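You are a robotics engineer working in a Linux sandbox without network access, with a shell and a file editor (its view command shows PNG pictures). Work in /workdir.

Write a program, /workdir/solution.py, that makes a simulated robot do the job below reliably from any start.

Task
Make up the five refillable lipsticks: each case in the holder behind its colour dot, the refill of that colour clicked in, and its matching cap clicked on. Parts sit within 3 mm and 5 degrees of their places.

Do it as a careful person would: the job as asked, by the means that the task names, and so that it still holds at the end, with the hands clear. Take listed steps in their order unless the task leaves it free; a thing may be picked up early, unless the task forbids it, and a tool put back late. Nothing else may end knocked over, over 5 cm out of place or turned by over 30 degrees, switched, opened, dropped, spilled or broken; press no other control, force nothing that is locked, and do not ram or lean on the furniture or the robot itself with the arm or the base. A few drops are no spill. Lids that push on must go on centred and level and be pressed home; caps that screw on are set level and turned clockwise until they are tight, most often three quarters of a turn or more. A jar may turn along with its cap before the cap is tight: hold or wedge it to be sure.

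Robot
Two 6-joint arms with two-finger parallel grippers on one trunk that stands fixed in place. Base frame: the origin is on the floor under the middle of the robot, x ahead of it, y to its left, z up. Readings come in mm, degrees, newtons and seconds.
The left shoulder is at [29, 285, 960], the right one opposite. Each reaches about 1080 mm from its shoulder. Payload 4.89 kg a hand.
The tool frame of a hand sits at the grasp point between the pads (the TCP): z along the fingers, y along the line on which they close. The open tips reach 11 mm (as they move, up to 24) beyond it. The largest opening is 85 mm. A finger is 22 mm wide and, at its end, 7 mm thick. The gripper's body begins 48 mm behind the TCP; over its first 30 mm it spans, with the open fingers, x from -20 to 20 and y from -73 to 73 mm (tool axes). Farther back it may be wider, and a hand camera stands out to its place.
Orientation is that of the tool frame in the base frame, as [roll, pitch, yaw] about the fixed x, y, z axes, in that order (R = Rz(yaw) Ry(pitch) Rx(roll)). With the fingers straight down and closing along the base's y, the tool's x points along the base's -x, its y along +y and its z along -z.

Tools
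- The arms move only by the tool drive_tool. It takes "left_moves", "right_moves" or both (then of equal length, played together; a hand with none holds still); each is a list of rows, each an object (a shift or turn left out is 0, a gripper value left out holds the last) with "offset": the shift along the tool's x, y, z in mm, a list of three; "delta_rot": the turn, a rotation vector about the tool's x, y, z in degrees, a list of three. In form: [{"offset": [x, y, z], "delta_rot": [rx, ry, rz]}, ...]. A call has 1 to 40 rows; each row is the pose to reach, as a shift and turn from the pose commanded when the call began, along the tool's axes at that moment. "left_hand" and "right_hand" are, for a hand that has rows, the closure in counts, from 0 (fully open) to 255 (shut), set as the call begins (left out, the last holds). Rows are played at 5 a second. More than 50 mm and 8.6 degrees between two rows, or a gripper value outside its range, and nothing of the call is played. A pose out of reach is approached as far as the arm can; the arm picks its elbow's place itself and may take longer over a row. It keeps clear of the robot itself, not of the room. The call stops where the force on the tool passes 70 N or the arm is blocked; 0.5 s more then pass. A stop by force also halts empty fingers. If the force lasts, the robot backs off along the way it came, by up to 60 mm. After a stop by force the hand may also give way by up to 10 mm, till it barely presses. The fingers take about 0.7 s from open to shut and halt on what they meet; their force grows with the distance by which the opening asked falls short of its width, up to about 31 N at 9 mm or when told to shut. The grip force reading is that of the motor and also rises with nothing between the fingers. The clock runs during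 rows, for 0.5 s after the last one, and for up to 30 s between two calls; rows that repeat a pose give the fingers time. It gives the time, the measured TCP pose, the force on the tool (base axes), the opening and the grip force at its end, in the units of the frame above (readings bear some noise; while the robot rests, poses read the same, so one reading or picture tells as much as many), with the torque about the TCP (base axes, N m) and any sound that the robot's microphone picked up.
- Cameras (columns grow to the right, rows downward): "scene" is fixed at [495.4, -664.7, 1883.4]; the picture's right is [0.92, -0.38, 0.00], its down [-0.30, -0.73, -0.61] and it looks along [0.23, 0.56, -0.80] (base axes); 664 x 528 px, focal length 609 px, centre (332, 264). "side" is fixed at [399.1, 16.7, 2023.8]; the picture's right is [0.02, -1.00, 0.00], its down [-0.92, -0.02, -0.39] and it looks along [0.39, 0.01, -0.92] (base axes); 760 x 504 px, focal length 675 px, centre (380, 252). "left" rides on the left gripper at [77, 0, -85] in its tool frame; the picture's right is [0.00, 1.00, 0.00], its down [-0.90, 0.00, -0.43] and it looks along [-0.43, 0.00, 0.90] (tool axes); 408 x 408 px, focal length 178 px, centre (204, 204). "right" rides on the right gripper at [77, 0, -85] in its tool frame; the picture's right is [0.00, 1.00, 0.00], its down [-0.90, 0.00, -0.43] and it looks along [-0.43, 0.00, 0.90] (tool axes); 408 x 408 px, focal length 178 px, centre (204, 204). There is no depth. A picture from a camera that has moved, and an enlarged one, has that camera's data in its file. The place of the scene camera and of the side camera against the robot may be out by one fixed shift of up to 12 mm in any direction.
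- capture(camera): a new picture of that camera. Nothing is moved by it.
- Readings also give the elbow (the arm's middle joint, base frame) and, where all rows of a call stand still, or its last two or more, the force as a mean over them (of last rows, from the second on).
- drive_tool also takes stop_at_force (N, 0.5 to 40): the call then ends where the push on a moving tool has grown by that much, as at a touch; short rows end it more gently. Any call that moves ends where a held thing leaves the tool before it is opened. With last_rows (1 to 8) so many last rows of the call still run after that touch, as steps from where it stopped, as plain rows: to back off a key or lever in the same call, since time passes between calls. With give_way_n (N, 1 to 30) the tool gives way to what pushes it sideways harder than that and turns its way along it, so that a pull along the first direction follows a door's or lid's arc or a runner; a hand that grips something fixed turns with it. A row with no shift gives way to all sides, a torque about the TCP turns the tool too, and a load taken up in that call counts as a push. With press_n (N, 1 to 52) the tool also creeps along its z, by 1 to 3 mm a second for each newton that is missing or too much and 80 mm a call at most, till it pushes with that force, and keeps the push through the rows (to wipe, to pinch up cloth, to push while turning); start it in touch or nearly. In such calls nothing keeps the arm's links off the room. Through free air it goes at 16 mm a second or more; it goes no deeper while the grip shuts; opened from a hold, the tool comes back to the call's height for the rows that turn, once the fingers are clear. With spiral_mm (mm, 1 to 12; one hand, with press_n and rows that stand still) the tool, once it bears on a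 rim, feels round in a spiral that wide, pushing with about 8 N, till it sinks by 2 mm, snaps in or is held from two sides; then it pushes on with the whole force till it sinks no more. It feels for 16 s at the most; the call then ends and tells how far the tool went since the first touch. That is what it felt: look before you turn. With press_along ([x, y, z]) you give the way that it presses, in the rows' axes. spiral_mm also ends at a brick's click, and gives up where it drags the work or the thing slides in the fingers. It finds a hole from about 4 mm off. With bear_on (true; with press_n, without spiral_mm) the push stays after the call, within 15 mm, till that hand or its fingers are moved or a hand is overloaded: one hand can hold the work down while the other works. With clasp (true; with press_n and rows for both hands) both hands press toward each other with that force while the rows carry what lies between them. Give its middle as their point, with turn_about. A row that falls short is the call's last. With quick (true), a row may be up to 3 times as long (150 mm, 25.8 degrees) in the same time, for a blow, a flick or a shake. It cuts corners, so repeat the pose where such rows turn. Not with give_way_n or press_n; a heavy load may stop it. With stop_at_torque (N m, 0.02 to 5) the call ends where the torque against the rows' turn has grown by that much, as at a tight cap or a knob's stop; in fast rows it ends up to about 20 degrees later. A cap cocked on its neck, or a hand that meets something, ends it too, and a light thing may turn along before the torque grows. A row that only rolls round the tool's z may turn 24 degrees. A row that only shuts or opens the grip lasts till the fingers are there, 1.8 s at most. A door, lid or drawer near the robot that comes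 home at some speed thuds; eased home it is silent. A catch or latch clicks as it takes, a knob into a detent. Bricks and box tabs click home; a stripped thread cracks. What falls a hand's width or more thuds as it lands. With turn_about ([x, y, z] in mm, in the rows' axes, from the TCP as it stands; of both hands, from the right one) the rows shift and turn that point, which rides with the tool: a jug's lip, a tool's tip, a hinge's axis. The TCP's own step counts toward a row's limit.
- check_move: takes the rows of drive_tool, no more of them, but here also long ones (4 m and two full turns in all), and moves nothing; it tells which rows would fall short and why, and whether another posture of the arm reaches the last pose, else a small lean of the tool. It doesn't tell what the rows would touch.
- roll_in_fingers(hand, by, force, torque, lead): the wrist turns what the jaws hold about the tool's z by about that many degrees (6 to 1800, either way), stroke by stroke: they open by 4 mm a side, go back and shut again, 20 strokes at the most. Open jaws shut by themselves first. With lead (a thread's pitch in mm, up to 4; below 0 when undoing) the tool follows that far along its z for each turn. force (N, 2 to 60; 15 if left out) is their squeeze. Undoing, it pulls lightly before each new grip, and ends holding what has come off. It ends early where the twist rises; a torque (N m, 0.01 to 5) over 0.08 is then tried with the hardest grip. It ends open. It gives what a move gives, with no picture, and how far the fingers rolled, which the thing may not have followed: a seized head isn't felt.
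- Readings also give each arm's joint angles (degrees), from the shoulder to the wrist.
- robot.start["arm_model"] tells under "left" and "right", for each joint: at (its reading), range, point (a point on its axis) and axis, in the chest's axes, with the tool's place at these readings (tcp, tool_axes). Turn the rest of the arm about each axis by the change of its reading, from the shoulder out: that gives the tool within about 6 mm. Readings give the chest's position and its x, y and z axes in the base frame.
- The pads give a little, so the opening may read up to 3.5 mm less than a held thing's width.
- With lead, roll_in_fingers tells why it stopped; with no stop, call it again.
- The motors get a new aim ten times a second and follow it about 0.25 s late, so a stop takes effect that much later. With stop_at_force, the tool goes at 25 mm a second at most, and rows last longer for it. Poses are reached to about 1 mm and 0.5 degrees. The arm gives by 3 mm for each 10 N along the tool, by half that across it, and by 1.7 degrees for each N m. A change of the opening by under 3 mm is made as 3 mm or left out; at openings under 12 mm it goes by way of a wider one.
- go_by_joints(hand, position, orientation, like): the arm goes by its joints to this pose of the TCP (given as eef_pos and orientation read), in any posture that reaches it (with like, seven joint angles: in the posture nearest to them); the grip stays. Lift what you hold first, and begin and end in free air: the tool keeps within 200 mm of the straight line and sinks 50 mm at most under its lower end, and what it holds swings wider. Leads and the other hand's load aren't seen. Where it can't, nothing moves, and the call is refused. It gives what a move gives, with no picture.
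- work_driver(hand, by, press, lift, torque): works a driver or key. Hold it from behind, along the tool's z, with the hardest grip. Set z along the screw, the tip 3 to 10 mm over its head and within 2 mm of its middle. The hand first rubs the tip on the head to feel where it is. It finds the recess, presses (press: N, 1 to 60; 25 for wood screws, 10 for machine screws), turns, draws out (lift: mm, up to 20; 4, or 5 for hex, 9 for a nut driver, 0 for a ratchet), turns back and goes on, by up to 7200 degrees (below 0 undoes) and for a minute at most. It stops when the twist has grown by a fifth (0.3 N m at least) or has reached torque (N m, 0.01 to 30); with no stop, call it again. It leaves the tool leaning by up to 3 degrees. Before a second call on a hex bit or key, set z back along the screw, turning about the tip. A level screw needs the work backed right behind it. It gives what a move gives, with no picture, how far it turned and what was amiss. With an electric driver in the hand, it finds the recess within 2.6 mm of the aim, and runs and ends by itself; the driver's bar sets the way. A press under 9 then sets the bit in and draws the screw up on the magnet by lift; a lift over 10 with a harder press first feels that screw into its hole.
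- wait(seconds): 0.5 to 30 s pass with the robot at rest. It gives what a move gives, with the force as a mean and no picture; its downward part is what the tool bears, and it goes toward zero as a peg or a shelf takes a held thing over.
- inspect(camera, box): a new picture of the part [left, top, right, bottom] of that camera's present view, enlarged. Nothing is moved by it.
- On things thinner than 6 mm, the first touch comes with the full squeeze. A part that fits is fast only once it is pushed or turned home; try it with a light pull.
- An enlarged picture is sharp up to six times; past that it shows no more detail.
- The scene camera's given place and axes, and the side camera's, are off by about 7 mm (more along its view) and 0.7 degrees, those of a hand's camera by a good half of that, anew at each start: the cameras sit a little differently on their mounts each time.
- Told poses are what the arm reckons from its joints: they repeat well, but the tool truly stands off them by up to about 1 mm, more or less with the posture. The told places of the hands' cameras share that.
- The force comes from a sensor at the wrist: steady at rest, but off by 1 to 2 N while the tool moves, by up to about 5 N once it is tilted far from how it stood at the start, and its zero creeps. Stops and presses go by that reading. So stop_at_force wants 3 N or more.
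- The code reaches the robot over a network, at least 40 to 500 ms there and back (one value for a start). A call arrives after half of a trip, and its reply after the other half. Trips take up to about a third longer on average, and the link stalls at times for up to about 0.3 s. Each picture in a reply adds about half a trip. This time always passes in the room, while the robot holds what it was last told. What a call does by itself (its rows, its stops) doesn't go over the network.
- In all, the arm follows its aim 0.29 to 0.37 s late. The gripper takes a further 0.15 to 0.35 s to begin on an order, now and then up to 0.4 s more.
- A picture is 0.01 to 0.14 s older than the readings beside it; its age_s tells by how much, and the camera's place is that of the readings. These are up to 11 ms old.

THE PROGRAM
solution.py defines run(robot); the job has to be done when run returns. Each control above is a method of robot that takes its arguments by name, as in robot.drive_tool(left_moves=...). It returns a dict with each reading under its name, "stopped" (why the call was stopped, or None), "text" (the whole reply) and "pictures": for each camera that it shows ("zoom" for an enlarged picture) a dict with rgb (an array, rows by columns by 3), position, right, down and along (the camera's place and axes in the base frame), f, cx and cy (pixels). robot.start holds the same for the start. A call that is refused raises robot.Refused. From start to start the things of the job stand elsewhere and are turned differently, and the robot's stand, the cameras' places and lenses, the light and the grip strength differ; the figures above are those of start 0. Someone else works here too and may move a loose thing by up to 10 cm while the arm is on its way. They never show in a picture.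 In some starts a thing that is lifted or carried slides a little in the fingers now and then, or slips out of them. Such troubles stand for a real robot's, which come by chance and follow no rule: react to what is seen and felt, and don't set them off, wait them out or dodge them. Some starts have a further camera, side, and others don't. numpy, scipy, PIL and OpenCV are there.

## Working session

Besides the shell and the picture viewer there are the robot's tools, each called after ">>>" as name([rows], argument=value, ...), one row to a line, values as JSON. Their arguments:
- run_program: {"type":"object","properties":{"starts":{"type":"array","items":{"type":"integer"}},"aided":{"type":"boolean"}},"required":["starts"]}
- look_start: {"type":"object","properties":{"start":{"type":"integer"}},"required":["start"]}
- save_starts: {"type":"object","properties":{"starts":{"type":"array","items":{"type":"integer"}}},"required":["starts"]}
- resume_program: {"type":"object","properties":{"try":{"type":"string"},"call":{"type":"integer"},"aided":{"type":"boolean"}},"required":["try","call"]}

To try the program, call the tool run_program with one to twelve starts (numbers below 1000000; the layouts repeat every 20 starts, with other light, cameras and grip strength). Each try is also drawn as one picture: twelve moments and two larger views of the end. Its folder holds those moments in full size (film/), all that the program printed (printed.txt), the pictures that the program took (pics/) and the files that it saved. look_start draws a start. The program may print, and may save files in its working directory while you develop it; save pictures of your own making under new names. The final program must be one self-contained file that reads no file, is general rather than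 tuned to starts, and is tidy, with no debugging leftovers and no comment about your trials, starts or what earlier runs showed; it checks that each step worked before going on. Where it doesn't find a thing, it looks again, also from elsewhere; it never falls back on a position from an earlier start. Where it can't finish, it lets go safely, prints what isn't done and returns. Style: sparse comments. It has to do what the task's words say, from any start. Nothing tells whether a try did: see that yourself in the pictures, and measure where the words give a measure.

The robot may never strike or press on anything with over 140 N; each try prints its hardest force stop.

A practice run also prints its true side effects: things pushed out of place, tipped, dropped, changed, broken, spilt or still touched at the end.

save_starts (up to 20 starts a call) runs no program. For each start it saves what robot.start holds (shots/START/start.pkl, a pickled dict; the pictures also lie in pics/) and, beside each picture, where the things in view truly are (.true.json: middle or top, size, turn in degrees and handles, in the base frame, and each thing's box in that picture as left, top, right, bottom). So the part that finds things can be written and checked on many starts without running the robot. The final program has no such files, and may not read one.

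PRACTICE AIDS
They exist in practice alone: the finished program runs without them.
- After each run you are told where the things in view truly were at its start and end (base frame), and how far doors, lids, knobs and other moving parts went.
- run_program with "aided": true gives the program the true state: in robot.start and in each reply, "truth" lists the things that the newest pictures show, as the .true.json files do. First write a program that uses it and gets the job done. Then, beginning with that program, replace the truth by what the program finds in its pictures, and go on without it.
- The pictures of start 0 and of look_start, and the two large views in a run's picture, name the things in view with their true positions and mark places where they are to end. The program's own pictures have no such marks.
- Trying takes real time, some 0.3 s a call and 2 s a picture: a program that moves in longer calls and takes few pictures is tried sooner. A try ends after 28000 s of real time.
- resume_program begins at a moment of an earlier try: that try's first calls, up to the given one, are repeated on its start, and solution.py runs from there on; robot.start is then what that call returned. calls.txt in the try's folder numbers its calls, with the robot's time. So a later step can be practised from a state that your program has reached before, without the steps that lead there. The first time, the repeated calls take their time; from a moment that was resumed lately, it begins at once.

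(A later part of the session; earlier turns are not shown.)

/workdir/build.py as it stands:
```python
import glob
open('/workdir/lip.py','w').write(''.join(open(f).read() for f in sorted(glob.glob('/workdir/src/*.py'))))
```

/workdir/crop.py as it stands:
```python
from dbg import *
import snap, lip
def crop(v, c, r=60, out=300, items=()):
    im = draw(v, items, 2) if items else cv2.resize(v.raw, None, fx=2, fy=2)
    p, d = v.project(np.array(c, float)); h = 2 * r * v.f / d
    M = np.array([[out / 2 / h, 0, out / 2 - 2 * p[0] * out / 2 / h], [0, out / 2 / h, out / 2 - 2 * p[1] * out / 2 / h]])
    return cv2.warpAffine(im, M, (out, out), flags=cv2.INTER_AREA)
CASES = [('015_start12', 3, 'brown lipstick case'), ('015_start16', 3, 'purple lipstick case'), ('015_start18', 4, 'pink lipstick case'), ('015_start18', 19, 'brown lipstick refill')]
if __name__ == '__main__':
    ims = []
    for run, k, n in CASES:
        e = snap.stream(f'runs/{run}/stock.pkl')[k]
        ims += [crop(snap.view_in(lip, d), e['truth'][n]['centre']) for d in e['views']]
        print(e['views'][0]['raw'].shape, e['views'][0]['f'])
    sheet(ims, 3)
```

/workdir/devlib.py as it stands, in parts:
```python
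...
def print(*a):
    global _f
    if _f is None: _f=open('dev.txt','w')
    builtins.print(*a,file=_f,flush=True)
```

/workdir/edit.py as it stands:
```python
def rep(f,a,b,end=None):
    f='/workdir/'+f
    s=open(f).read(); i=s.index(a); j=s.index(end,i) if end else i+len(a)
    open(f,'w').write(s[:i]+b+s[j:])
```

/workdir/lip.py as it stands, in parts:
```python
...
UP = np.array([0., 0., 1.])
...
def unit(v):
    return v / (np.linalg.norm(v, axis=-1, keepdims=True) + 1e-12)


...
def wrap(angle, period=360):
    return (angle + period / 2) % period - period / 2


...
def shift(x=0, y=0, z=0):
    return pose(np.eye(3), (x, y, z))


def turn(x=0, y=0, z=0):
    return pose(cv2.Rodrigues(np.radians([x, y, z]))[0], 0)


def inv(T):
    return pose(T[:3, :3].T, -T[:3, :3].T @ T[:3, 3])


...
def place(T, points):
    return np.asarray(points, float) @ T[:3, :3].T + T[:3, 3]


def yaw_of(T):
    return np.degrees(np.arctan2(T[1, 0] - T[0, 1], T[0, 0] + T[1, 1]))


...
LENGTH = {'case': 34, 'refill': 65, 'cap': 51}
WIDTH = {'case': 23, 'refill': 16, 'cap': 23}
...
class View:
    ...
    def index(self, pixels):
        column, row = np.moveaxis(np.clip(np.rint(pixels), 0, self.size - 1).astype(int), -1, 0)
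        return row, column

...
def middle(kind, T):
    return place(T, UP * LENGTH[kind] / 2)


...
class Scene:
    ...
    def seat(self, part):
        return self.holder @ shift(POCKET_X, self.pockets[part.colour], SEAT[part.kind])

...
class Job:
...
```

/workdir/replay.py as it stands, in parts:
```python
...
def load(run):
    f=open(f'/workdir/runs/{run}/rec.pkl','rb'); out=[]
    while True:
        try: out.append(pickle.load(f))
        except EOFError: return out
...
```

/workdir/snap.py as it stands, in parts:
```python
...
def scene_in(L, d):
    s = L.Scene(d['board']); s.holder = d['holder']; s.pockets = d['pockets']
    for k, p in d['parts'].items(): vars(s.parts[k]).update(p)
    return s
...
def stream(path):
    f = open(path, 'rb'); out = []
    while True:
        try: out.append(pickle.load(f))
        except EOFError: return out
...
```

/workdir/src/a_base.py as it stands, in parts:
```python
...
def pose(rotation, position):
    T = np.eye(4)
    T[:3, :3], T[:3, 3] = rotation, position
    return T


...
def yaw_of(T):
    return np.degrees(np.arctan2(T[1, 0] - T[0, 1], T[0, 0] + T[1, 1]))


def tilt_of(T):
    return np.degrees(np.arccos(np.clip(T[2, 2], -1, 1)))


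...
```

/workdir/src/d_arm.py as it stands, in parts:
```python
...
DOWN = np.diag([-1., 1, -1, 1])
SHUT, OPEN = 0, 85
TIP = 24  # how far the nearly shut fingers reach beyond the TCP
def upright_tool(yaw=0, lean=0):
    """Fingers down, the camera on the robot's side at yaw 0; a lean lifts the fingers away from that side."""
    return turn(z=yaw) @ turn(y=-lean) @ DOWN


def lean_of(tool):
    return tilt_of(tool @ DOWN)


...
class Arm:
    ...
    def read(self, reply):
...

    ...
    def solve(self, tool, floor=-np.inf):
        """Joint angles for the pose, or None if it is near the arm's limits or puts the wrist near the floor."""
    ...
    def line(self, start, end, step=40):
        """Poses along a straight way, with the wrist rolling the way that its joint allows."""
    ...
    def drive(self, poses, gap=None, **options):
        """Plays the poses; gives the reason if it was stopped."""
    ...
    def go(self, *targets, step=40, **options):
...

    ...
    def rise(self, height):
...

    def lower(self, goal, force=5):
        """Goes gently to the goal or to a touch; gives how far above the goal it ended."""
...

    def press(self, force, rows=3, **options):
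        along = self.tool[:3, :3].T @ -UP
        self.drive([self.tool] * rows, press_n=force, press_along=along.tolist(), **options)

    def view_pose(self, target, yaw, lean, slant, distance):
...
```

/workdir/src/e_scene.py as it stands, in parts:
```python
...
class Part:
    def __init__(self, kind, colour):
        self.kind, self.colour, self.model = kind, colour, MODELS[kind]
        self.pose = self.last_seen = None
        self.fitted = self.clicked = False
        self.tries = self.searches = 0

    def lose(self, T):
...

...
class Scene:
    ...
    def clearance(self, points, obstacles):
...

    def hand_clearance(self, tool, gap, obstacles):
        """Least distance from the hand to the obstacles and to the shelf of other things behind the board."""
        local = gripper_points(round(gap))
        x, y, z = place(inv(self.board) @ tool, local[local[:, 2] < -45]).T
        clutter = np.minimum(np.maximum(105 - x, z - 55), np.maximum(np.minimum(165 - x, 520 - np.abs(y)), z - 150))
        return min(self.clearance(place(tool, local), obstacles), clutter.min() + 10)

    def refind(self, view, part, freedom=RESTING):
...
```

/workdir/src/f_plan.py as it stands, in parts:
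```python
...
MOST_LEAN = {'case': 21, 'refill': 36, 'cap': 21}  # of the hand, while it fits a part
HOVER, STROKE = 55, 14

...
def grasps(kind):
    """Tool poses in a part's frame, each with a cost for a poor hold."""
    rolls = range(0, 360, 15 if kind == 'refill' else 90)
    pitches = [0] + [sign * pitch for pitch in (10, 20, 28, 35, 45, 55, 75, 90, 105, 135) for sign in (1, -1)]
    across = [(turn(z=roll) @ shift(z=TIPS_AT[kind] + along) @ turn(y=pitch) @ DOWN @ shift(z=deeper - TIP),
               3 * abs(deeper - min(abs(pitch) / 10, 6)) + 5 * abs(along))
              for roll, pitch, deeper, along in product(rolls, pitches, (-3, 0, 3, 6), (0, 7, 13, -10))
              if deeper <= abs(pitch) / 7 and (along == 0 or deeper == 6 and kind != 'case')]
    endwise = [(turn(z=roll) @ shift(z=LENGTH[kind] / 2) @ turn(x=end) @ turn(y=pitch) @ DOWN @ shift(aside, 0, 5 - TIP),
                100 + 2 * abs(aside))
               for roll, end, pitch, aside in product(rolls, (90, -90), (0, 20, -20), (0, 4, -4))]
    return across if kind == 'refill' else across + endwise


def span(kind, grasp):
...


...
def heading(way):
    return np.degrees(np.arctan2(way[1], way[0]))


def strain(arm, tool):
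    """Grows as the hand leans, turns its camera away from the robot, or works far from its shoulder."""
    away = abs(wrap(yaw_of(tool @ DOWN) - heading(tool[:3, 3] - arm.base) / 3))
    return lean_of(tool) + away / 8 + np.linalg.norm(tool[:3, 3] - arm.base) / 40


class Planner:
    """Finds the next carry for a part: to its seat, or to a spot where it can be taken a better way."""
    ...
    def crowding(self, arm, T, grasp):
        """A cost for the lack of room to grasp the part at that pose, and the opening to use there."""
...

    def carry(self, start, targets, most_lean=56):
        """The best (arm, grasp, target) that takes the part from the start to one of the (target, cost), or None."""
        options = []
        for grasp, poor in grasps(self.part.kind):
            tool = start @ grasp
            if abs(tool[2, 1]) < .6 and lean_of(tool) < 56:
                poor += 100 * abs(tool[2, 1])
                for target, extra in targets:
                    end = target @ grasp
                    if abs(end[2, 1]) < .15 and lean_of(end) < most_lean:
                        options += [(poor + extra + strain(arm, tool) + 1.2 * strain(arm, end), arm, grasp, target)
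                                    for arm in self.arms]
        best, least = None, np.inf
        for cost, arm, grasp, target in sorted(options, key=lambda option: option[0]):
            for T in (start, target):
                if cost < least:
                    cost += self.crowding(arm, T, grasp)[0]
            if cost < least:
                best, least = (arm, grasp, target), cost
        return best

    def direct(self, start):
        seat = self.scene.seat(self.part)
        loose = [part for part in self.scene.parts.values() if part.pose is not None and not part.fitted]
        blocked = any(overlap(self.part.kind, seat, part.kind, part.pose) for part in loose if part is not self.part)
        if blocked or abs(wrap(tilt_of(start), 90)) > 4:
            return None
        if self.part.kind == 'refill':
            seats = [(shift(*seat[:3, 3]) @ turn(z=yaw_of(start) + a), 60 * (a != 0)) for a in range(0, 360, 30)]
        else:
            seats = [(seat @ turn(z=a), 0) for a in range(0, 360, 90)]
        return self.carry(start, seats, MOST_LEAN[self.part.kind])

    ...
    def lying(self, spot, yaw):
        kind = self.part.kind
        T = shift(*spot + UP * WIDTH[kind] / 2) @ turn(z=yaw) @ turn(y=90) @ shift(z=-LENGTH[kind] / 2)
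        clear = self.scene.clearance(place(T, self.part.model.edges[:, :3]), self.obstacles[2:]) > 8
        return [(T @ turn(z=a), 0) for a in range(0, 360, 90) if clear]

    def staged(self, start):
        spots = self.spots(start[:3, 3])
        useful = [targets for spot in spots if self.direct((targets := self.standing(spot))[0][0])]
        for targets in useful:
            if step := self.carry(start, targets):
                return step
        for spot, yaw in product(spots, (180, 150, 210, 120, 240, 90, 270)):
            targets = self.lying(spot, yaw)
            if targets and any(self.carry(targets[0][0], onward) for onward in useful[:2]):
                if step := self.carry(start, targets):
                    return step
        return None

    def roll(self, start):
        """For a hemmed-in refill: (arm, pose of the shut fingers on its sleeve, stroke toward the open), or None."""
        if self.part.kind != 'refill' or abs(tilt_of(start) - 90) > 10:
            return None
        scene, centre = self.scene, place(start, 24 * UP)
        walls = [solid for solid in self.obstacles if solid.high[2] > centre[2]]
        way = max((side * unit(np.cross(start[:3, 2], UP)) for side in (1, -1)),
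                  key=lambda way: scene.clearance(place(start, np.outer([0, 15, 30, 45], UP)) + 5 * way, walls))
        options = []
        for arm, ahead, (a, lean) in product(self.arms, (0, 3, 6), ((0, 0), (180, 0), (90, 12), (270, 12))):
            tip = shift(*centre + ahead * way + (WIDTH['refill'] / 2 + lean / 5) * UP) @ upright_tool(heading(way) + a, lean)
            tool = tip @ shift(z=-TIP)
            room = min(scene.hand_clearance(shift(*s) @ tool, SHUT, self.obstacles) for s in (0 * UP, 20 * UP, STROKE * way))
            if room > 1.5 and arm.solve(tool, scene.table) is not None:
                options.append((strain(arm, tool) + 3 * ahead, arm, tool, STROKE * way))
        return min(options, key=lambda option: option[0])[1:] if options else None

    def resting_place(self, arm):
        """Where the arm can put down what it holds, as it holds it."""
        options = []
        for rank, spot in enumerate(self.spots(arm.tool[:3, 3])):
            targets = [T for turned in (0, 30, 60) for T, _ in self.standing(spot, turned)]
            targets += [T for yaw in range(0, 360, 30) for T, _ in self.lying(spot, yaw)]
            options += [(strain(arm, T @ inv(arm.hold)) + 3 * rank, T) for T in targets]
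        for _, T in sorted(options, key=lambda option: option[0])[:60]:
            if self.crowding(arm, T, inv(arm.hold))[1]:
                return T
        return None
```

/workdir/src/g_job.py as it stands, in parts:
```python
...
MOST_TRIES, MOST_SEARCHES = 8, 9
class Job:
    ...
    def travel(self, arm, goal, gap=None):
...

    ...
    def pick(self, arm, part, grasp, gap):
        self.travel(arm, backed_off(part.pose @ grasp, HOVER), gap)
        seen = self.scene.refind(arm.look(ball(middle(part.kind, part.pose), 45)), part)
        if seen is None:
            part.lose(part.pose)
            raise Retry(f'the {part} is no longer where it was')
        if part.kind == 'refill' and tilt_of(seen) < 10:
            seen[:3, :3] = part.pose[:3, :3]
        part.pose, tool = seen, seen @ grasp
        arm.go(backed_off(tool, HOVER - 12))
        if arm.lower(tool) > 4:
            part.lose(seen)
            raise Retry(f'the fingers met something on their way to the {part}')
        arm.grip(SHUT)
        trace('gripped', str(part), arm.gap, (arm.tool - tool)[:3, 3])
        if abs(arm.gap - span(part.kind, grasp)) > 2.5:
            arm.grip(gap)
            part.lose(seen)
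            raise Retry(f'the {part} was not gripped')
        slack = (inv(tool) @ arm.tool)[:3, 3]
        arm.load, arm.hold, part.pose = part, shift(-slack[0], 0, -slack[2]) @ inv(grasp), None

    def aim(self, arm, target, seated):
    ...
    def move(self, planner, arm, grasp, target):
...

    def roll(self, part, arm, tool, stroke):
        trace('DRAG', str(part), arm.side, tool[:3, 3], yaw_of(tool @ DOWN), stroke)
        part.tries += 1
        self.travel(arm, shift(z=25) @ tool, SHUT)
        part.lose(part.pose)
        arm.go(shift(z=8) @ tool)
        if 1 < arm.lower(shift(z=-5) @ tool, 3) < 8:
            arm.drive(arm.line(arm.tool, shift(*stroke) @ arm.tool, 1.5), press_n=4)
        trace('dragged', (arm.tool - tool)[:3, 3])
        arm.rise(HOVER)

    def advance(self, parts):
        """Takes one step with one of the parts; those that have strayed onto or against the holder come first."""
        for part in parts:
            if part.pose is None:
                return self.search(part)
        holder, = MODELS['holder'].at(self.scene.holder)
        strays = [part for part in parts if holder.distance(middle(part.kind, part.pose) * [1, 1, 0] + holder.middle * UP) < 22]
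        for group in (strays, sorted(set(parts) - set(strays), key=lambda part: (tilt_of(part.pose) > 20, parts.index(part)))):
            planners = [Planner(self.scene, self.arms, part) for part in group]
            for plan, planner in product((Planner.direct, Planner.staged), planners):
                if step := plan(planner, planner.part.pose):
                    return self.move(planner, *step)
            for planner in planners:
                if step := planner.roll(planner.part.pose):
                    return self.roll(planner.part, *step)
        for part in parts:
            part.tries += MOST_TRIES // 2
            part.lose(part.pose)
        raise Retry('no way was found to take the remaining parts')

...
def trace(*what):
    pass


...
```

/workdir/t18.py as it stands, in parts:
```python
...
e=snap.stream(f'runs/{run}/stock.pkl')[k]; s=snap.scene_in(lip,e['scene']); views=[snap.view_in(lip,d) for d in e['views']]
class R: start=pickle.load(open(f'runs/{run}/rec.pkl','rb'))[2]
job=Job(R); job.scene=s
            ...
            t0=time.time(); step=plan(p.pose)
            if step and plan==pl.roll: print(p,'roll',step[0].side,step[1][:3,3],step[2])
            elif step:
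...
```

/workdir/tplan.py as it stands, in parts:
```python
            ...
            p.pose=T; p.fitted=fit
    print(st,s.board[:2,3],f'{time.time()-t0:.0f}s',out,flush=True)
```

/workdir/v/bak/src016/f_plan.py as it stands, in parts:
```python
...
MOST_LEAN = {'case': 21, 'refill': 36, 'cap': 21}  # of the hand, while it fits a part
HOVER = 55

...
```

View /workdir/v/a.png

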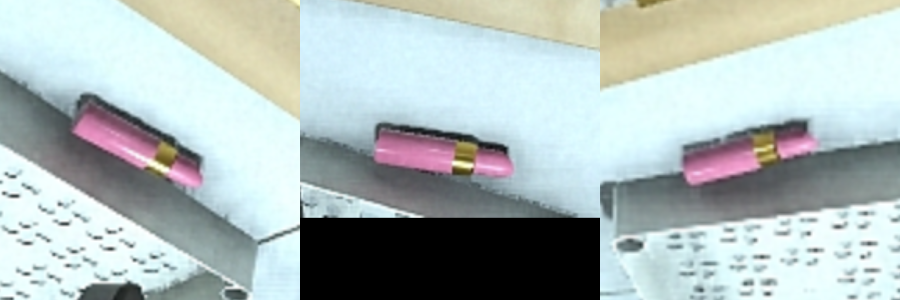

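View /workdir/runs/021_start3/film.png

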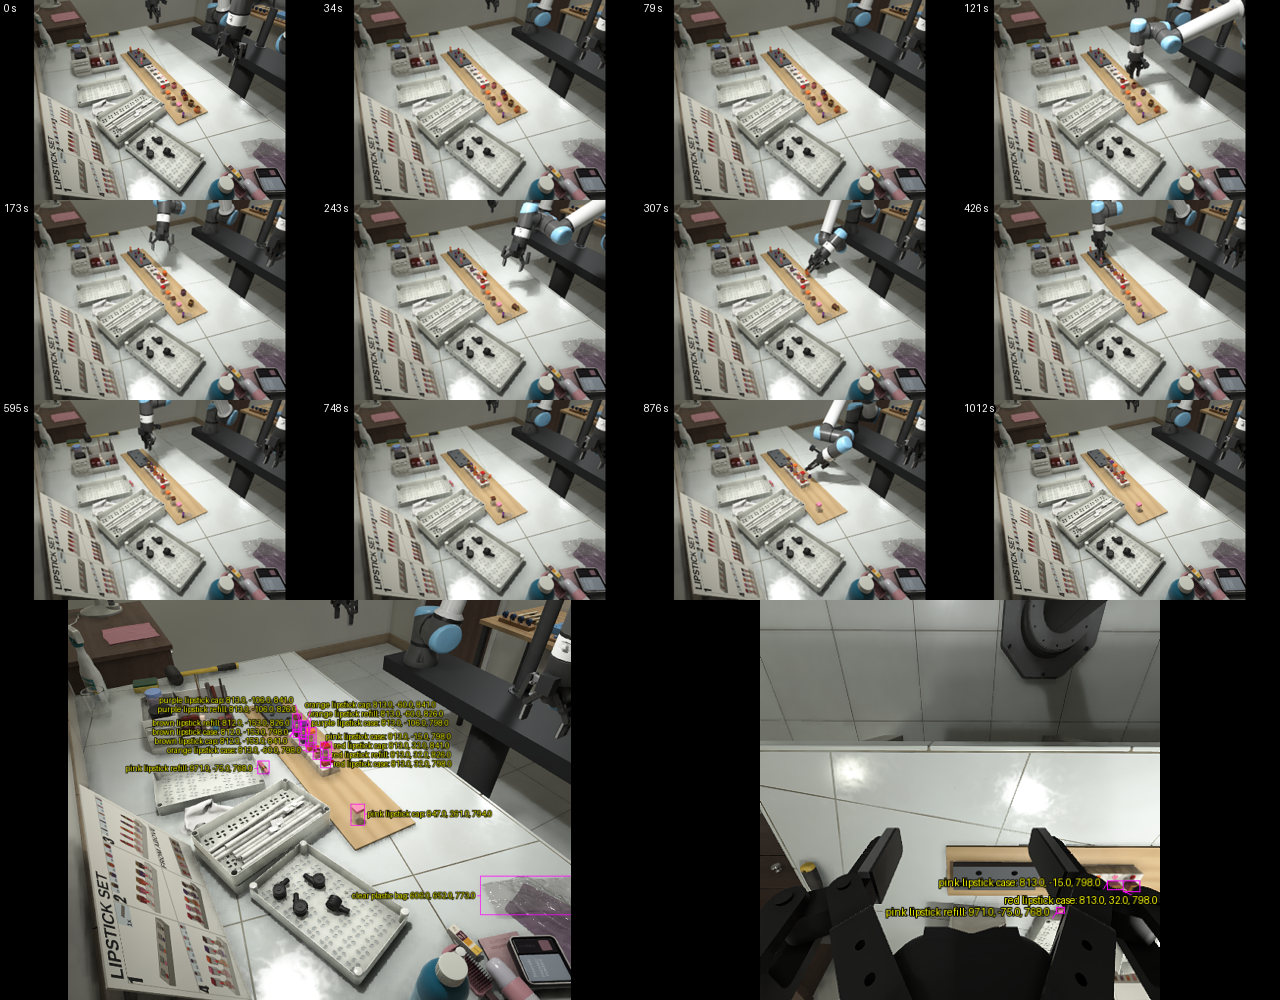

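```bash
cd /workdir && mkdir -p v/bak/src021 && cp src/* v/bak/src021/ && cat edit.py && python3 - <<'EOF'
from edit import rep
rep('src/f_plan.py', "HOVER, STROKE = 55, 14", "HOVER = 55")
rep('src/f_plan.py', """    def carry(self, start, targets, most_lean=56):
        \"\"\"The best (arm, grasp, target) that takes the part from the start to one of the (target, cost), or None.\"\"\"
        options = []
        for grasp, poor in grasps(self.part.kind):
            tool = start @ grasp
            if abs(tool[2, 1]) < .6 and lean_of(tool) < 56:
                poor += 100 * abs(tool[2, 1])
                for target, extra in targets:
                    end = target @ grasp
                    if abs(end[2, 1]) < .15 and lean_of(end) < most_lean:
                        options += [(poor + extra + strain(arm, tool) + 1.2 * strain(arm, end), arm, grasp, target)
                                    for arm in self.arms]
""", """    def from_above(self, T, most_lean=56):
        for grasp, poor in grasps(self.part.kind):
            tool = T @ grasp
            if abs(tool[2, 1]) < .6 and lean_of(tool) < most_lean:
                yield grasp, tool, poor + 100 * abs(tool[2, 1])

    def carry(self, start, targets, most_lean=56):
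        \"\"\"The best (arm, grasp, target) that takes the part from the start to one of the (target, cost), or None.\"\"\"
        options = []
        for (grasp, tool, poor), (target, extra) in product(self.from_above(start), targets):
            end = target @ grasp
            if abs(end[2, 1]) < .15 and lean_of(end) < most_lean:
                options += [(poor + extra + strain(arm, tool) + 1.2 * strain(arm, end), arm, grasp, target)
                            for arm in self.arms]
""")
rep('src/f_plan.py', """    def staged(self, start):
        spots""", """    def staged(self, start):
        if not any(self.crowding(arm, start, grasp)[1] for grasp, *_ in self.from_above(start) for arm in self.arms):
            return None
        spots""")
s=open('src/f_plan.py').read()
a=s.index("    def roll(self, start):"); b=s.index("    def resting_place(")
s=s[:a]+'''    def in_the_open(self, T):
        gap = WIDTH[self.part.kind] + 12
        return any(self.scene.hand_clearance(tool, gap, self.obstacles) > 3
                   for _, tool, poor in self.from_above(T, 17) if poor < 30)

    def strokes(self, start):
        """Ways to shift the part into the open: (cost, spot for the fingertips, stroke, whether it is rolled)."""
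        scene, refill = self.scene, self.part.kind == 'refill'
        points = place(start, self.part.model.edges[:, :3])
        axis = heading(start[:3, 2 if abs(start[2, 2]) < .9 else 0])
        askew = wrap(axis - yaw_of(scene.holder), 90)
        for angle in (0, 90, 180, 270):
            rolled = refill and angle in (90, 270)
            way, side = turn(z=axis + angle - (askew if abs(askew) < 20 and not rolled else 0))[:3, :2].T
            for distance in (28,) if rolled else (15, 30, 45, 60, 80):
                if scene.clearance(points + distance * way, self.obstacles) < -3:
                    break
                if self.in_the_open(end := shift(*distance * way) @ start):
                    cost = distance + abs((inv(scene.board) @ end)[0, 3]) + 100 * (refill and angle == 180)
                    if rolled:
                        yield cost, place(start, 22 * UP) + 5 * way + 8 * UP, 32 * way, True
                        break
                    rear = points[points @ way < (points @ way).min() + 3].mean(0)
                    rear[2] = points[:, 2].min() + 4
                    for aside in (0, 4, -4, 7, -7):
                        yield cost + abs(aside), rear - 19 * way + aside * side, (distance + 8) * way, False
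                    break

    def nudge(self, start):
        """For a hemmed-in part: (arm, pose of the shut fingers, stroke, whether it is rolled), or None."""
        scene, options = self.scene, []
        for (cost, spot, stroke, rolled), a, lean in product(self.strokes(start), (0, 90, 180, 270), (0, 14, 26)):
            tool = shift(*spot + lean / 6 * UP) @ turn(y=-lean) @ upright_tool(heading(stroke) + a) @ shift(z=-TIP)
            room = min(scene.hand_clearance(shift(*s) @ tool, SHUT, self.obstacles) for s in (20 * UP, *np.outer([0, .5, 1], stroke)))
            if room > .8 and not (rolled and a % 180):
                options += [(cost + strain(arm, tool) + 8 * max(0, 4 - room), arm, tool, stroke, rolled) for arm in self.arms
                            if all(arm.solve(shift(*s) @ tool, scene.table) is not None for s in (HOVER * UP, stroke))]
        return min(options, key=lambda option: option[0])[1:] if options else None

'''+s[b:]
open('src/f_plan.py','w').write(s)

s=open('src/g_job.py').read()
a=s.index("    def roll(self, part"); b=s.index("    def advance(")
s=s[:a]+'''    def nudge(self, part, arm, tool, stroke, rolled):
        """Pushes a part along with the shut fingertips, or rolls it under them in strokes that grow."""
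        trace('NUDGE', str(part), arm.side, tool[:3, 3], yaw_of(tool @ DOWN), lean_of(tool), stroke, rolled)
        part.tries, part.misses = part.tries + 1, 0
        self.travel(arm, shift(z=30) @ tool, SHUT)
        part.lose(part.pose)
        if rolled:
            for share in (.25, .5, 1):
                arm.go(shift(z=6) @ tool)
                if not 1 < arm.lower(shift(z=-8) @ tool, 3) < 12:
                    break
                trace('touched', (arm.tool - tool)[:3, 3])
                arm.press(4, arm.line(arm.tool, shift(*share * stroke) @ arm.tool, 2) + [shift(*share * stroke) @ arm.tool])
                trace('rolled', (arm.tool - tool)[:3, 3])
                arm.rise(6)
        elif arm.lower(tool) < 3:
            arm.go(shift(*stroke) @ tool, step=3, stop_at_force=6)
            trace('pushed', (arm.tool - tool)[:3, 3])
            arm.go(shift(*-5 * unit(stroke)) @ arm.tool)
        arm.rise(HOVER)

'''+s[b:]
open('src/g_job.py','w').write(s)
rep('src/g_job.py', """            planners = [Planner(self.scene, self.arms, part) for part in group]
            for plan, planner in product((Planner.direct, Planner.staged), planners):
                if step := plan(planner, planner.part.pose):
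                    return self.move(planner, *step)
            for planner in planners:
                if step := planner.roll(planner.part.pose):
                    return self.roll(planner.part, *step)
""", """            planners = [Planner(self.scene, self.arms, part) for part in group]
            for plan, planner in product((Planner.direct, Planner.staged), planners):
                if planner.part.misses < 2 and (step := plan(planner, planner.part.pose)):
                    return self.move(planner, *step)
            for planner in planners:
                if step := planner.nudge(planner.part.pose):
                    return self.nudge(planner.part, *step)
""")
rep('src/g_job.py', """        for part in parts:
            part.tries += MOST_TRIES // 2
""", """        for part in parts:
            part.tries, part.misses = part.tries + 2, 0
""")
rep('src/g_job.py', """        part.pose, tool = seen, seen @ grasp
""", """        part.pose, part.misses, tool = seen, part.misses + 1, seen @ grasp
""")
rep('src/g_job.py', """        arm.load, arm.hold, part.pose = part, shift(-slack[0], 0, -slack[2]) @ inv(grasp), None
""", """        arm.load, arm.hold = part, shift(-slack[0], 0, -slack[2]) @ inv(grasp)
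        part.pose, part.misses = None, 0
""")
rep('src/e_scene.py', "self.tries = self.searches = 0", "self.tries = self.misses = self.searches = 0")
rep('src/d_arm.py', """    def press(self, force, rows=3, **options):
        along = self.tool[:3, :3].T @ -UP
        self.drive([self.tool] * rows, press_n=force, press_along=along.tolist(), **options)
""", """    def press(self, force, rows=3, way=0 * UP, **options):
        \"\"\"Presses straight down, and drags the tool that way meanwhile.\"\"\"
        poses = [shift(*s * way) @ self.tool for s in np.minimum(np.arange(1, rows + 1) / (rows - 1), 1)]
        self.drive(poses, press_n=force, press_along=(self.tool[:3, :3].T @ -UP).tolist(), **options)
""")
rep('src/g_job.py', "arm.press(4, arm.line(arm.tool, shift(*share * stroke) @ arm.tool, 2) + [shift(*share * stroke) @ arm.tool])", "arm.press(4, int(20 * share), share * stroke)")
rep('src/e_scene.py', """        clutter = np.minimum(np.maximum(105 - x, z - 55), np.maximum(np.minimum(165 - x, 520 - np.abs(y)), z - 150))
        return min(self.clearance(place(tool, local), obstacles), clutter.min() + 10)
""", """        beyond = np.max([x - 260, np.abs(y) - 520, np.minimum(x - 165, -180 - y)], 0)
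        clutter = np.minimum(np.maximum(105 - x, z - 55), np.maximum(-beyond, z - 150))
        return min(self.clearance(place(tool, local), obstacles), clutter.min() + 10)
""")
s=open('t18.py').read().replace('pl.roll','pl.nudge').replace("step[1][:3,3],step[2])","step[1][:3,3],round(yaw_of(step[1]@DOWN)),round(lean_of(step[1])),step[2:],f'{time.time()-t0:.1f}s')")
open('t18.py','w').write(s)
EOF
cat snap.py; python3 build.py; python3 t18.py 021_start13 6; python3 t18.py 021_start3 4; python3 t18.py 015_start16 13
```

```text
def rep(f,a,b,end=None):
    f='/workdir/'+f
    s=open(f).read(); i=s.index(a); j=s.index(end,i) if end else i+len(a)
    open(f,'w').write(s[:i]+b+s[j:])
"""light (de)serialising of scenes and views"""
import pickle, numpy as np
def scene_out(s):
    return dict(board=s.board, holder=s.holder, pockets=dict(s.pockets), parts={k: {a: b for a, b in vars(p).items() if a != 'model'} for k, p in s.parts.items()})
def scene_in(L, d):
    s = L.Scene(d['board']); s.holder = d['holder']; s.pockets = d['pockets']
    for k, p in d['parts'].items(): vars(s.parts[k]).update(p)
    return s
def view_out(v):
    return dict(raw=v.raw, f=v.f, centre=v.centre, camera=v.camera, told=v.told, tool=v.tool, cast=np.median((v.raw / np.maximum(v.rgb, 1)).reshape(-1, 3), 0), fingers=np.minimum(v.fingers, 6e4).astype(np.float16))
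def view_in(L, d):
    t = d['told']
    v = L.View(dict(rgb=d['raw'], f=d['f'], cx=d['centre'][0] + .5, cy=d['centre'][1] + .5, right=t[:3, 0], down=t[:3, 1], along=t[:3, 2], position=t[:3, 3]), d['cast'])
    v.camera, v.tool = d['camera'], d['tool']; v.fingers = v.depth = d['fingers'].astype(np.float32)
    return v
def stream(path):
    f = open(path, 'rb'); out = []
    while True:
        try: out.append(pickle.load(f))
        except EOFError: return out
def arm_out(a): return dict(offset=a.offset, fix=a.fix, cast=a.cast, mount=a.mount, parking=a.parking)
found purple refill [718.2 -86.3 777.1] 90 1 0.0 2.666767444210627
found brown refill [ 771.6 -100.9  777.4] 90 1 0.0 0.9186077938401105
purple refill direct none 0.2s
purple refill staged none 7.2s
purple refill nudge none 0.6s
brown refill direct none 0.1s
brown refill staged none 6.2s
brown refill nudge none 0.6s
found pink refill [970.  -76.  767.2] 90 1 0.0 1.556966522990389
pink refill direct none 0.2s
pink refill staged none 38.6s
pink refill roll right [959.41 -86.65 800.78] 1 14 (array([-31.99,  -0.81,   0.  ]), True) 1.6s
found purple case [ 857.2 -106.3  803. ] 43 1 0.0 2.059602655709819
found pink refill [880.2   4.7 803. ] 90 1 0.0 1.3933221509576854
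purple case direct none 0.0s
purple case staged right span 23 lean 33 side 0.03 (np.float64(9.39341297761689), 30) [793.38 -91.1  767.91] 0 0.8s
pink refill direct none 0.1s
pink refill staged none 4.4s
pink refill nudge none 0.7s
```

```bash
cd /workdir && python3 - <<'EOF'
from edit import rep
rep('src/a_base.py', "T[1, 0] - T[0, 1], T[0, 0] + T[1, 1]", "T[..., 1, 0] - T[..., 0, 1], T[..., 0, 0] + T[..., 1, 1]")
rep('src/a_base.py', "np.clip(T[2, 2], -1, 1)", "np.clip(T[..., 2, 2], -1, 1)")
rep('src/f_plan.py', "np.arctan2(way[1], way[0])", "np.arctan2(way[..., 1], way[..., 0])")
rep('src/f_plan.py', """    away = abs(wrap(yaw_of(tool @ DOWN) - heading(tool[:3, 3] - arm.base) / 3))
    return lean_of(tool) + away / 8 + np.linalg.norm(tool[:3, 3] - arm.base) / 40
""", """    reach = tool[..., :3, 3] - arm.base
    return lean_of(tool) + abs(wrap(yaw_of(tool @ DOWN) - heading(reach) / 3)) / 8 + np.linalg.norm(reach, axis=-1) / 40
""")
rep('src/f_plan.py', '''    """Tool poses in a part's frame, each with a cost for a poor hold."""''', '''    """Tool poses in a part's frame, and for each a cost for a poor hold."""''')
rep('src/f_plan.py', "    return across if kind == 'refill' else across + endwise", "    return tuple(map(np.array, zip(*(across if kind == 'refill' else across + endwise))))")
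s=open('src/f_plan.py').read()
a=s.index("    def from_above("); b=s.index("    def direct(")
s=s[:a]+'''    def from_above(self, T, most_lean=56):
        """The grasps that come at the part from above when it has that pose, and their costs."""
        holds, poor = grasps(self.part.kind)
        askew = np.abs((T @ holds)[:, 2, 1])
        keep = (askew < .6) & (lean_of(T @ holds) < most_lean)
        return holds[keep], (poor + 100 * askew)[keep]

    def carry(self, start, targets, most_lean=56):
        """The best (arm, grasp, target) that takes the part from the start to one of the (target, cost), or None."""
        holds, poor = self.from_above(start)
        options = []
        for arm, (target, extra) in product(self.arms, targets):
            ends = target @ holds
            costs = poor + extra + strain(arm, start @ holds) + 1.2 * strain(arm, ends)
            level = (np.abs(ends[:, 2, 1]) < .15) & (lean_of(ends) < most_lean)
            options += [(cost, arm, grasp, target) for cost, grasp in zip(costs[level], holds[level])]
        best, least = None, np.inf
        for cost, arm, grasp, target in sorted(options, key=lambda option: option[0]):
            for T in (start, target):
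                if cost < least:
                    cost += self.crowding(arm, T, grasp)[0]
            if cost < least:
                best, least = (arm, grasp, target), cost
        return best

'''+s[b:]
open('src/f_plan.py','w').write(s)
rep('src/f_plan.py', "for grasp, *_ in self.from_above(start) for arm", "for grasp in self.from_above(start)[0] for arm")
rep('src/f_plan.py', """        return any(self.scene.hand_clearance(tool, gap, self.obstacles) > 3
                   for _, tool, poor in self.from_above(T, 17) if poor < 30)
""", """        holds, poor = self.from_above(T, 17)
        return any(self.scene.hand_clearance(T @ grasp, gap, self.obstacles) > 3 for grasp in holds[poor < 30])
""")
rep('src/f_plan.py', "for a in range(0, 360, 90) if clear]", "for a in range(0, 360, 15 if kind == 'refill' else 90) if clear]")
EOF
cat > t19.py <<'EOF'
"""synthetic hemmed-in poses"""
from crop import *
run,k=sys.argv[1],int(sys.argv[2])
e=snap.stream(f'runs/{run}/stock.pkl')[k]; s=snap.scene_in(lip,e['scene'])
class R: start=pickle.load(open(f'runs/{run}/rec.pkl','rb'))[2]
job=Job(R); job.scene=s
for arm,d in zip(job.arms,e['arms']): vars(arm).update(d)
for p in s.parts.values():
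    if p.kind=='case': p.pose=s.seat(p); p.fitted=True
    elif p.kind=='refill': p.pose=None
print('board',s.board[:3,3])
R_='refill'
C=[(R_,x,y,0,a) for x in (0,) for y in (-126,-134,-142) for a in (0,180)]+[(R_,20,-133,0,12),(R_,-20,-133,0,170)]
C+=[(R_,x,y,0,a) for x in (-38,38,-44,46) for y,a in ((0,90),(60,270))]+[(R_,x,-260,0,90) for x in (-53,53)]+[(R_,x,-40,-9,90) for x in (-103,103,130,163)]
C+=[(R_,x,23,27,a) for x,a in ((0,0),(15,0),(0,180),(15,180))]+[(R_,-20,0,27,90),(R_,25,0,27,90)]
C+=[(k,x,y,0,a) for k in ('case','cap') for x,y,a in ((0,-134,0),(0,-130,180),(-42,0,90),(42,0,90),(0,130,0))]
if len(sys.argv)>3: C=[C[int(i)] for i in sys.argv[3].split(',')]
for i,(kind,x,y,z,a) in enumerate(C):
    p=s.parts[kind,'pink']; old=p.pose,p.fitted; p.fitted=False
    p.pose=s.board@shift(x,y,z+WIDTH[kind]/2)@turn(z=a)@turn(y=90)@shift(z=-LENGTH[kind]/2)
    pl=Planner(s,job.arms,p); t0=time.time(); out='NONE'
    for plan in (pl.direct,pl.staged,pl.nudge):
        if step:=plan(p.pose):
            if plan==pl.nudge: out=f"{'roll' if step[3] else 'push'} {step[0].side} yaw {yaw_of(step[1]@DOWN):.0f} lean {lean_of(step[1]):.0f} {step[2].round()} room {s.hand_clearance(step[1],0,pl.obstacles):.1f}"
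            else:
                arm,g,T=step; tool=p.pose@g; tip=place(inv(p.pose)@tool,(0,0,TIP))
                out=f"{plan.__name__} {arm.side} span {span(p.kind,g)} lean {lean_of(tool):.0f} side {tool[2,1]:.2f} crowd {pl.crowding(arm,p.pose,g)[0]:.0f} along {tip[2]:.0f} below {(middle(kind,p.pose)-place(tool,(0,0,TIP)))[2]:.0f} ->{tilt_of(T):.0f}"
            break
    print(i,kind,x,y,z,a,'|',out,f'{time.time()-t0:.0f}s',flush=True); p.pose,p.fitted=old
EOF
python3 build.py; (python3 t19.py 021_start13 4 > v/o1.txt 2>&1 &) ; python3 t19.py 021_start16 4; sleep 5; cat v/o1.txt
```

```text
board [855.38 -61.05 767.88]
0 refill 0 -126 0 0 | push right yaw 90 lean 0 [68.  0.  0.] room 3.7 4s
1 refill 0 -126 0 180 | push right yaw 90 lean 0 [-68.  -0.  -0.] room 3.7 4s
2 refill 0 -134 0 0 | push right yaw 90 lean 0 [68.  0.  0.] room 3.7 4s
3 refill 0 -134 0 180 | push right yaw 90 lean 0 [-68.  -0.  -0.] room 3.7 4s
4 refill 0 -142 0 0 | push right yaw 90 lean 0 [68.  0.  0.] room 3.7 4s
5 refill 0 -142 0 180 | push right yaw 90 lean 0 [-68.  -0.  -0.] room 3.7 4s
6 refill 20 -133 0 12 | push right yaw 90 lean 0 [53.  0.  0.] room 3.7 3s
7 refill -20 -133 0 170 | push right yaw 90 lean 0 [-53.  -0.   0.] room 3.7 4s
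8 refill -38 0 0 90 | roll right yaw 0 lean 0 [-32.  -0.   0.] room 2.2 6s
9 refill -38 60 0 270 | roll left yaw 0 lean 0 [-32.  -0.   0.] room 2.2 6s
10 refill 38 0 0 90 | NONE 5s
11 refill 38 60 0 270 | NONE 5s
12 refill -44 0 0 90 | roll right yaw 0 lean 0 [-32.  -0.   0.] room 8.2 6s
13 refill -44 60 0 270 | roll left yaw 0 lean 0 [-32.  -0.   0.] room 8.2 6s
14 refill 46 0 0 90 | roll right yaw 0 lean 14 [32.  0.  0.] room 6.7 5s
15 refill 46 60 0 270 | roll left yaw 0 lean 14 [32.  0.  0.] room 6.6 5s
16 refill -53 -260 0 90 | roll right yaw 0 lean 0 [-32.  -0.   0.] room 2.0 3s
17 refill 53 -260 0 90 | roll right yaw 0 lean 0 [32.  0.  0.] room 2.0 3s
18 refill -103 -40 -9 90 | staged left span 16 lean 0 side 0.00 crowd 18 along 31 below -3 ->90 3s
19 refill 103 -40 -9 90 | roll right yaw 0 lean 26 [32.  0.  0.] room 6.2 4s
20 refill 130 -40 -9 90 | staged right span 16 lean 15 side 0.26 crowd 0 along 31 below -3 ->90 4s
21 refill 163 -40 -9 90 | roll right yaw 0 lean 26 [-32.  -0.   0.] room 10.5 3s
22 refill 0 23 27 0 | NONE 4s
23 refill 15 23 27 0 | NONE 4s
24 refill 0 23 27 180 | NONE 5s
25 refill 15 23 27 180 | NONE 4s
26 refill -20 0 27 90 | roll right yaw 0 lean 0 [-32.  -0.   0.] room 8.6 5s
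27 refill 25 0 27 90 | roll right yaw 0 lean 14 [32.  0.  0.] room 1.6 5s
28 case 0 -134 0 0 | staged right span 34 lean 0 side 0.00 crowd 0 along 17 below 5 ->90 2s
29 case 0 -130 0 180 | staged right span 34 lean 0 side 0.00 crowd 0 along 17 below 5 ->90 2s
30 case -42 0 0 90 | staged right span 34 lean 0 side 0.00 crowd 0 along 17 below 5 ->90 2s
31 case 42 0 0 90 | NONE 1s
32 case 0 130 0 0 | push left yaw -90 lean 14 [-68.  -0.   0.] room 1.2 1s
33 cap 0 -134 0 0 | staged right span 51 lean 0 side 0.00 crowd 0 along 26 below 5 ->90 1s
34 cap 0 -130 0 180 | staged right span 51 lean 0 side 0.00 crowd 0 along 25 below 5 ->90 1s
35 cap -42 0 0 90 | staged right span 51 lean 0 side 0.00 crowd 0 along 26 below 5 ->90 2s
36 cap 42 0 0 90 | NONE 2s
37 cap 0 130 0 0 | staged left span 51 lean 0 side 0.00 crowd 24 along 25 below 5 ->90 2s
board [755.49  40.51 769.09]
0 refill 0 -126 0 0 | push right yaw 90 lean 0 [68. -0.  0.] room 3.7 5s
1 refill 0 -126 0 180 | push right yaw 90 lean 0 [-68.   0.   0.] room 3.7 5s
2 refill 0 -134 0 0 | push right yaw 90 lean 0 [68. -0.  0.] room 3.7 5s
3 refill 0 -134 0 180 | push right yaw 90 lean 0 [-68.   0.   0.] room 3.7 5s
4 refill 0 -142 0 0 | push right yaw 90 lean 0 [68. -0.  0.] room 3.7 5s
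5 refill 0 -142 0 180 | push right yaw 90 lean 0 [-68.   0.   0.] room 3.7 5s
6 refill 20 -133 0 12 | push right yaw 90 lean 0 [53. -0.  0.] room 3.7 4s
7 refill -20 -133 0 170 | push right yaw 90 lean 0 [-53.   0.   0.] room 3.7 5s
8 refill -38 0 0 90 | roll left yaw 0 lean 0 [-32.  -0.   0.] room 2.3 6s
9 refill -38 60 0 270 | roll left yaw 0 lean 0 [-32.  -0.   0.] room 2.5 7s
10 refill 38 0 0 90 | roll left yaw 0 lean 0 [32.  0.  0.] room 2.1 6s
11 refill 38 60 0 270 | roll left yaw 0 lean 0 [32.  0.  0.] room 1.9 6s
12 refill -44 0 0 90 | roll left yaw 0 lean 0 [-32.  -0.   0.] room 8.3 6s
13 refill -44 60 0 270 | roll left yaw 0 lean 0 [-32.  -0.   0.] room 8.5 7s
14 refill 46 0 0 90 | roll left yaw 0 lean 0 [32.  0.  0.] room 10.1 6s
15 refill 46 60 0 270 | roll left yaw 0 lean 0 [32.  0.  0.] room 9.9 6s
16 refill -53 -260 0 90 | roll right yaw 0 lean 0 [-32.  -0.   0.] room 2.0 4s
17 refill 53 -260 0 90 | roll right yaw 0 lean 0 [32.  0.  0.] room 2.0 4s
18 refill -103 -40 -9 90 | staged left span 16 lean 0 side 0.00 crowd 18 along 31 below -3 ->90 3s
19 refill 103 -40 -9 90 | staged left span 16 lean 0 side 0.00 crowd 18 along 31 below -3 ->90 3s
20 refill 130 -40 -9 90 | staged left span 16 lean 35 side 0.00 crowd 0 along 33 below -2 ->0 0s
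21 refill 163 -40 -9 90 | staged left span 16 lean 35 side 0.00 crowd 0 along 33 below -2 ->0 0s
22 refill 0 23 27 0 | NONE 5s
23 refill 15 23 27 0 | NONE 5s
24 refill 0 23 27 180 | NONE 5s
25 refill 15 23 27 180 | NONE 5s
26 refill -20 0 27 90 | roll left yaw 0 lean 0 [-32.  -0.   0.] room 8.7 6s
27 refill 25 0 27 90 | roll left yaw 0 lean 0 [32.  0.  0.] room 1.5 6s
28 case 0 -134 0 0 | staged right span 34 lean 0 side 0.00 crowd 0 along 17 below 5 ->90 2s
29 case 0 -130 0 180 | staged right span 34 lean 0 side 0.00 crowd 0 along 17 below 5 ->90 2s
30 case -42 0 0 90 | staged left span 34 lean 0 side 0.00 crowd 0 along 17 below 5 ->90 2s
```

```bash
cd /workdir && python3 - <<'EOF'
s=open('src/f_plan.py').read()
a=s.index("    def in_the_open("); b=s.index("    def resting_place(")
s=s[:a]+'''    def awkwardness(self, T):
        """The cost of the best steep grasp that there would be room for at that pose."""
        gap = WIDTH[self.part.kind] + 9
        return min((poor for grasp, poor in zip(*self.from_above(T, 17))
                    if self.scene.hand_clearance(T @ grasp, gap, self.obstacles) > 3), default=np.inf)

    def strokes(self, start):
        """Ways to shift the part into the open: (cost, spot for the fingertips, stroke, whether it is rolled)."""
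        scene, refill = self.scene, self.part.kind == 'refill'
        points = place(start, self.part.model.edges[:, :3])
        axis = heading(start[:3, 2 if abs(start[2, 2]) < .9 else 0])
        askew = wrap(axis - yaw_of(scene.holder), 90)
        for angle in (0, 90, 180, 270):
            rolled = refill and angle in (90, 270)
            way, side = turn(z=axis + angle - (askew if abs(askew) < 20 and not rolled else 0))[:3, :2].T
            rear = points[points @ way < (points @ way).min() + 3].mean(0)
            rear[2] = points[:, 2].min() + 4
            for distance in (28,) if rolled else (12, 18, 25, 35, 50, 65, 85, 115, 150):
                if scene.clearance(points + distance * way, self.obstacles) < -3:
                    break
                end = shift(*distance * way) @ start
                cost = distance + 2 * self.awkwardness(end) + abs((inv(scene.board) @ end)[0, 3])
                if rolled:
                    yield cost, place(start, 22 * UP) + 5 * way + 8 * UP, 32 * way, True
                for aside in () if rolled else (0, 4, -4, 7, -7):
                    on_bullet = refill and angle == 180
                    yield cost + abs(aside) + 100 * on_bullet, rear - 19 * way + aside * side, (distance + 8) * way, False

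    def nudge(self, start):
        """For a hemmed-in part: (arm, pose of the shut fingers, stroke, whether it is rolled), or None."""
        scene, best, least = self.scene, None, np.inf
        for cost, spot, stroke, rolled in sorted(self.strokes(start), key=lambda stroke: stroke[0]):
            for a, lean in product(range(0, 360, 180 if rolled else 90), (0, 7, 14, 26)) if cost + 20 < least else ():
                tool = shift(*spot + lean / 6 * UP) @ turn(y=-lean) @ upright_tool(heading(stroke) + a) @ shift(z=-TIP)
                path = [shift(*s) @ tool for s in (HOVER * UP, 20 * UP, *np.outer(np.linspace(0, 1, 6), stroke))]
                room = min(scene.hand_clearance(T, SHUT, self.obstacles) for T in path)
                for arm in self.arms:
                    total = cost + strain(arm, tool) + 8 * max(0, 4 - room)
                    if room > .8 and total < least and all(arm.solve(path[k], scene.table) is not None for k in (0, -1)):
                        best, least = (arm, tool, stroke, rolled), total
        return best

'''+s[b:]
open('src/f_plan.py','w').write(s)
EOF
python3 build.py; (python3 t19.py 021_start13 4 0,1,6,8,10,22,23,24,25,26,27,31,32,36 > v/o1.txt 2>&1 &) ; python3 t19.py 021_start16 4 0,1,6,8,10,11,19,21,22,23,24,25,26,27,31,32,36; sleep 5; cat v/o1.txt
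```

```text
board [855.38 -61.05 767.88]
0 refill 0 -126 0 0 | push right yaw 90 lean 0 [73.  0.  0.] room 3.7 5s
1 refill 0 -126 0 180 | push right yaw 90 lean 0 [-73.  -0.  -0.] room 3.7 5s
2 refill 20 -133 0 12 | push right yaw 90 lean 0 [58.  0.  0.] room 3.7 5s
3 refill -38 0 0 90 | roll right yaw 0 lean 0 [-32.  -0.   0.] room 2.2 7s
4 refill 38 0 0 90 | roll right yaw 0 lean 7 [32.  0.  0.] room 1.0 6s
5 refill 38 60 0 270 | NONE 6s
6 refill 103 -40 -9 90 | roll right yaw 0 lean 26 [32.  0.  0.] room 6.2 5s
7 refill 163 -40 -9 90 | roll right yaw 0 lean 26 [-32.  -0.   0.] room 10.5 4s
8 refill 0 23 27 0 | push right yaw 0 lean 0 [33.  0.  0.] room 10.0 7s
9 refill 15 23 27 0 | push right yaw 0 lean 0 [20.  0.  0.] room 3.7 8s
10 refill 0 23 27 180 | push right yaw 0 lean 7 [33.  0.  0.] room 6.8 10s
11 refill 15 23 27 180 | push right yaw 0 lean 26 [20.  0.  0.] room 7.6 10s
12 refill -20 0 27 90 | roll right yaw 0 lean 0 [-32.  -0.   0.] room 8.6 6s
13 refill 25 0 27 90 | roll right yaw 0 lean 7 [32.  0.  0.] room 1.7 6s
14 case 42 0 0 90 | push right yaw 0 lean 0 [-0. 20.  0.] room 3.8 6s
15 case 0 130 0 0 | push left yaw -90 lean 14 [-58.  -0.   0.] room 1.2 6s
16 cap 42 0 0 90 | push right yaw 0 lean 0 [-0. 20.  0.] room 3.8 8s
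board [755.49  40.51 769.09]
0 refill 0 -126 0 0 | push right yaw 90 lean 0 [73. -0.  0.] room 3.7 6s
1 refill 0 -126 0 180 | push right yaw 90 lean 0 [-73.   0.   0.] room 3.7 6s
2 refill 20 -133 0 12 | push right yaw 90 lean 0 [58. -0.  0.] room 3.7 6s
3 refill -38 0 0 90 | roll left yaw 0 lean 0 [-32.  -0.   0.] room 2.3 7s
4 refill 38 0 0 90 | roll left yaw 0 lean 0 [32.  0.  0.] room 2.1 7s
5 refill 0 23 27 0 | push left yaw -0 lean 0 [33. -0.  0.] room 10.2 8s
6 refill 15 23 27 0 | push left yaw -0 lean 0 [20. -0.  0.] room 3.7 8s
7 refill 0 23 27 180 | push left yaw -0 lean 7 [33. -0.  0.] room 6.9 11s
8 refill 15 23 27 180 | push left yaw -0 lean 26 [20. -0.  0.] room 7.7 11s
9 refill -20 0 27 90 | roll left yaw 0 lean 0 [-32.  -0.   0.] room 8.7 6s
10 refill 25 0 27 90 | roll left yaw 0 lean 0 [32.  0.  0.] room 1.5 6s
11 case 42 0 0 90 | staged left span 34 lean 0 side 0.00 crowd 0 along 17 below 5 ->90 2s
12 case 0 130 0 0 | NONE 4s
13 cap 42 0 0 90 | staged right span 51 lean 0 side 0.00 crowd 0 along 26 below 5 ->90 2s
```

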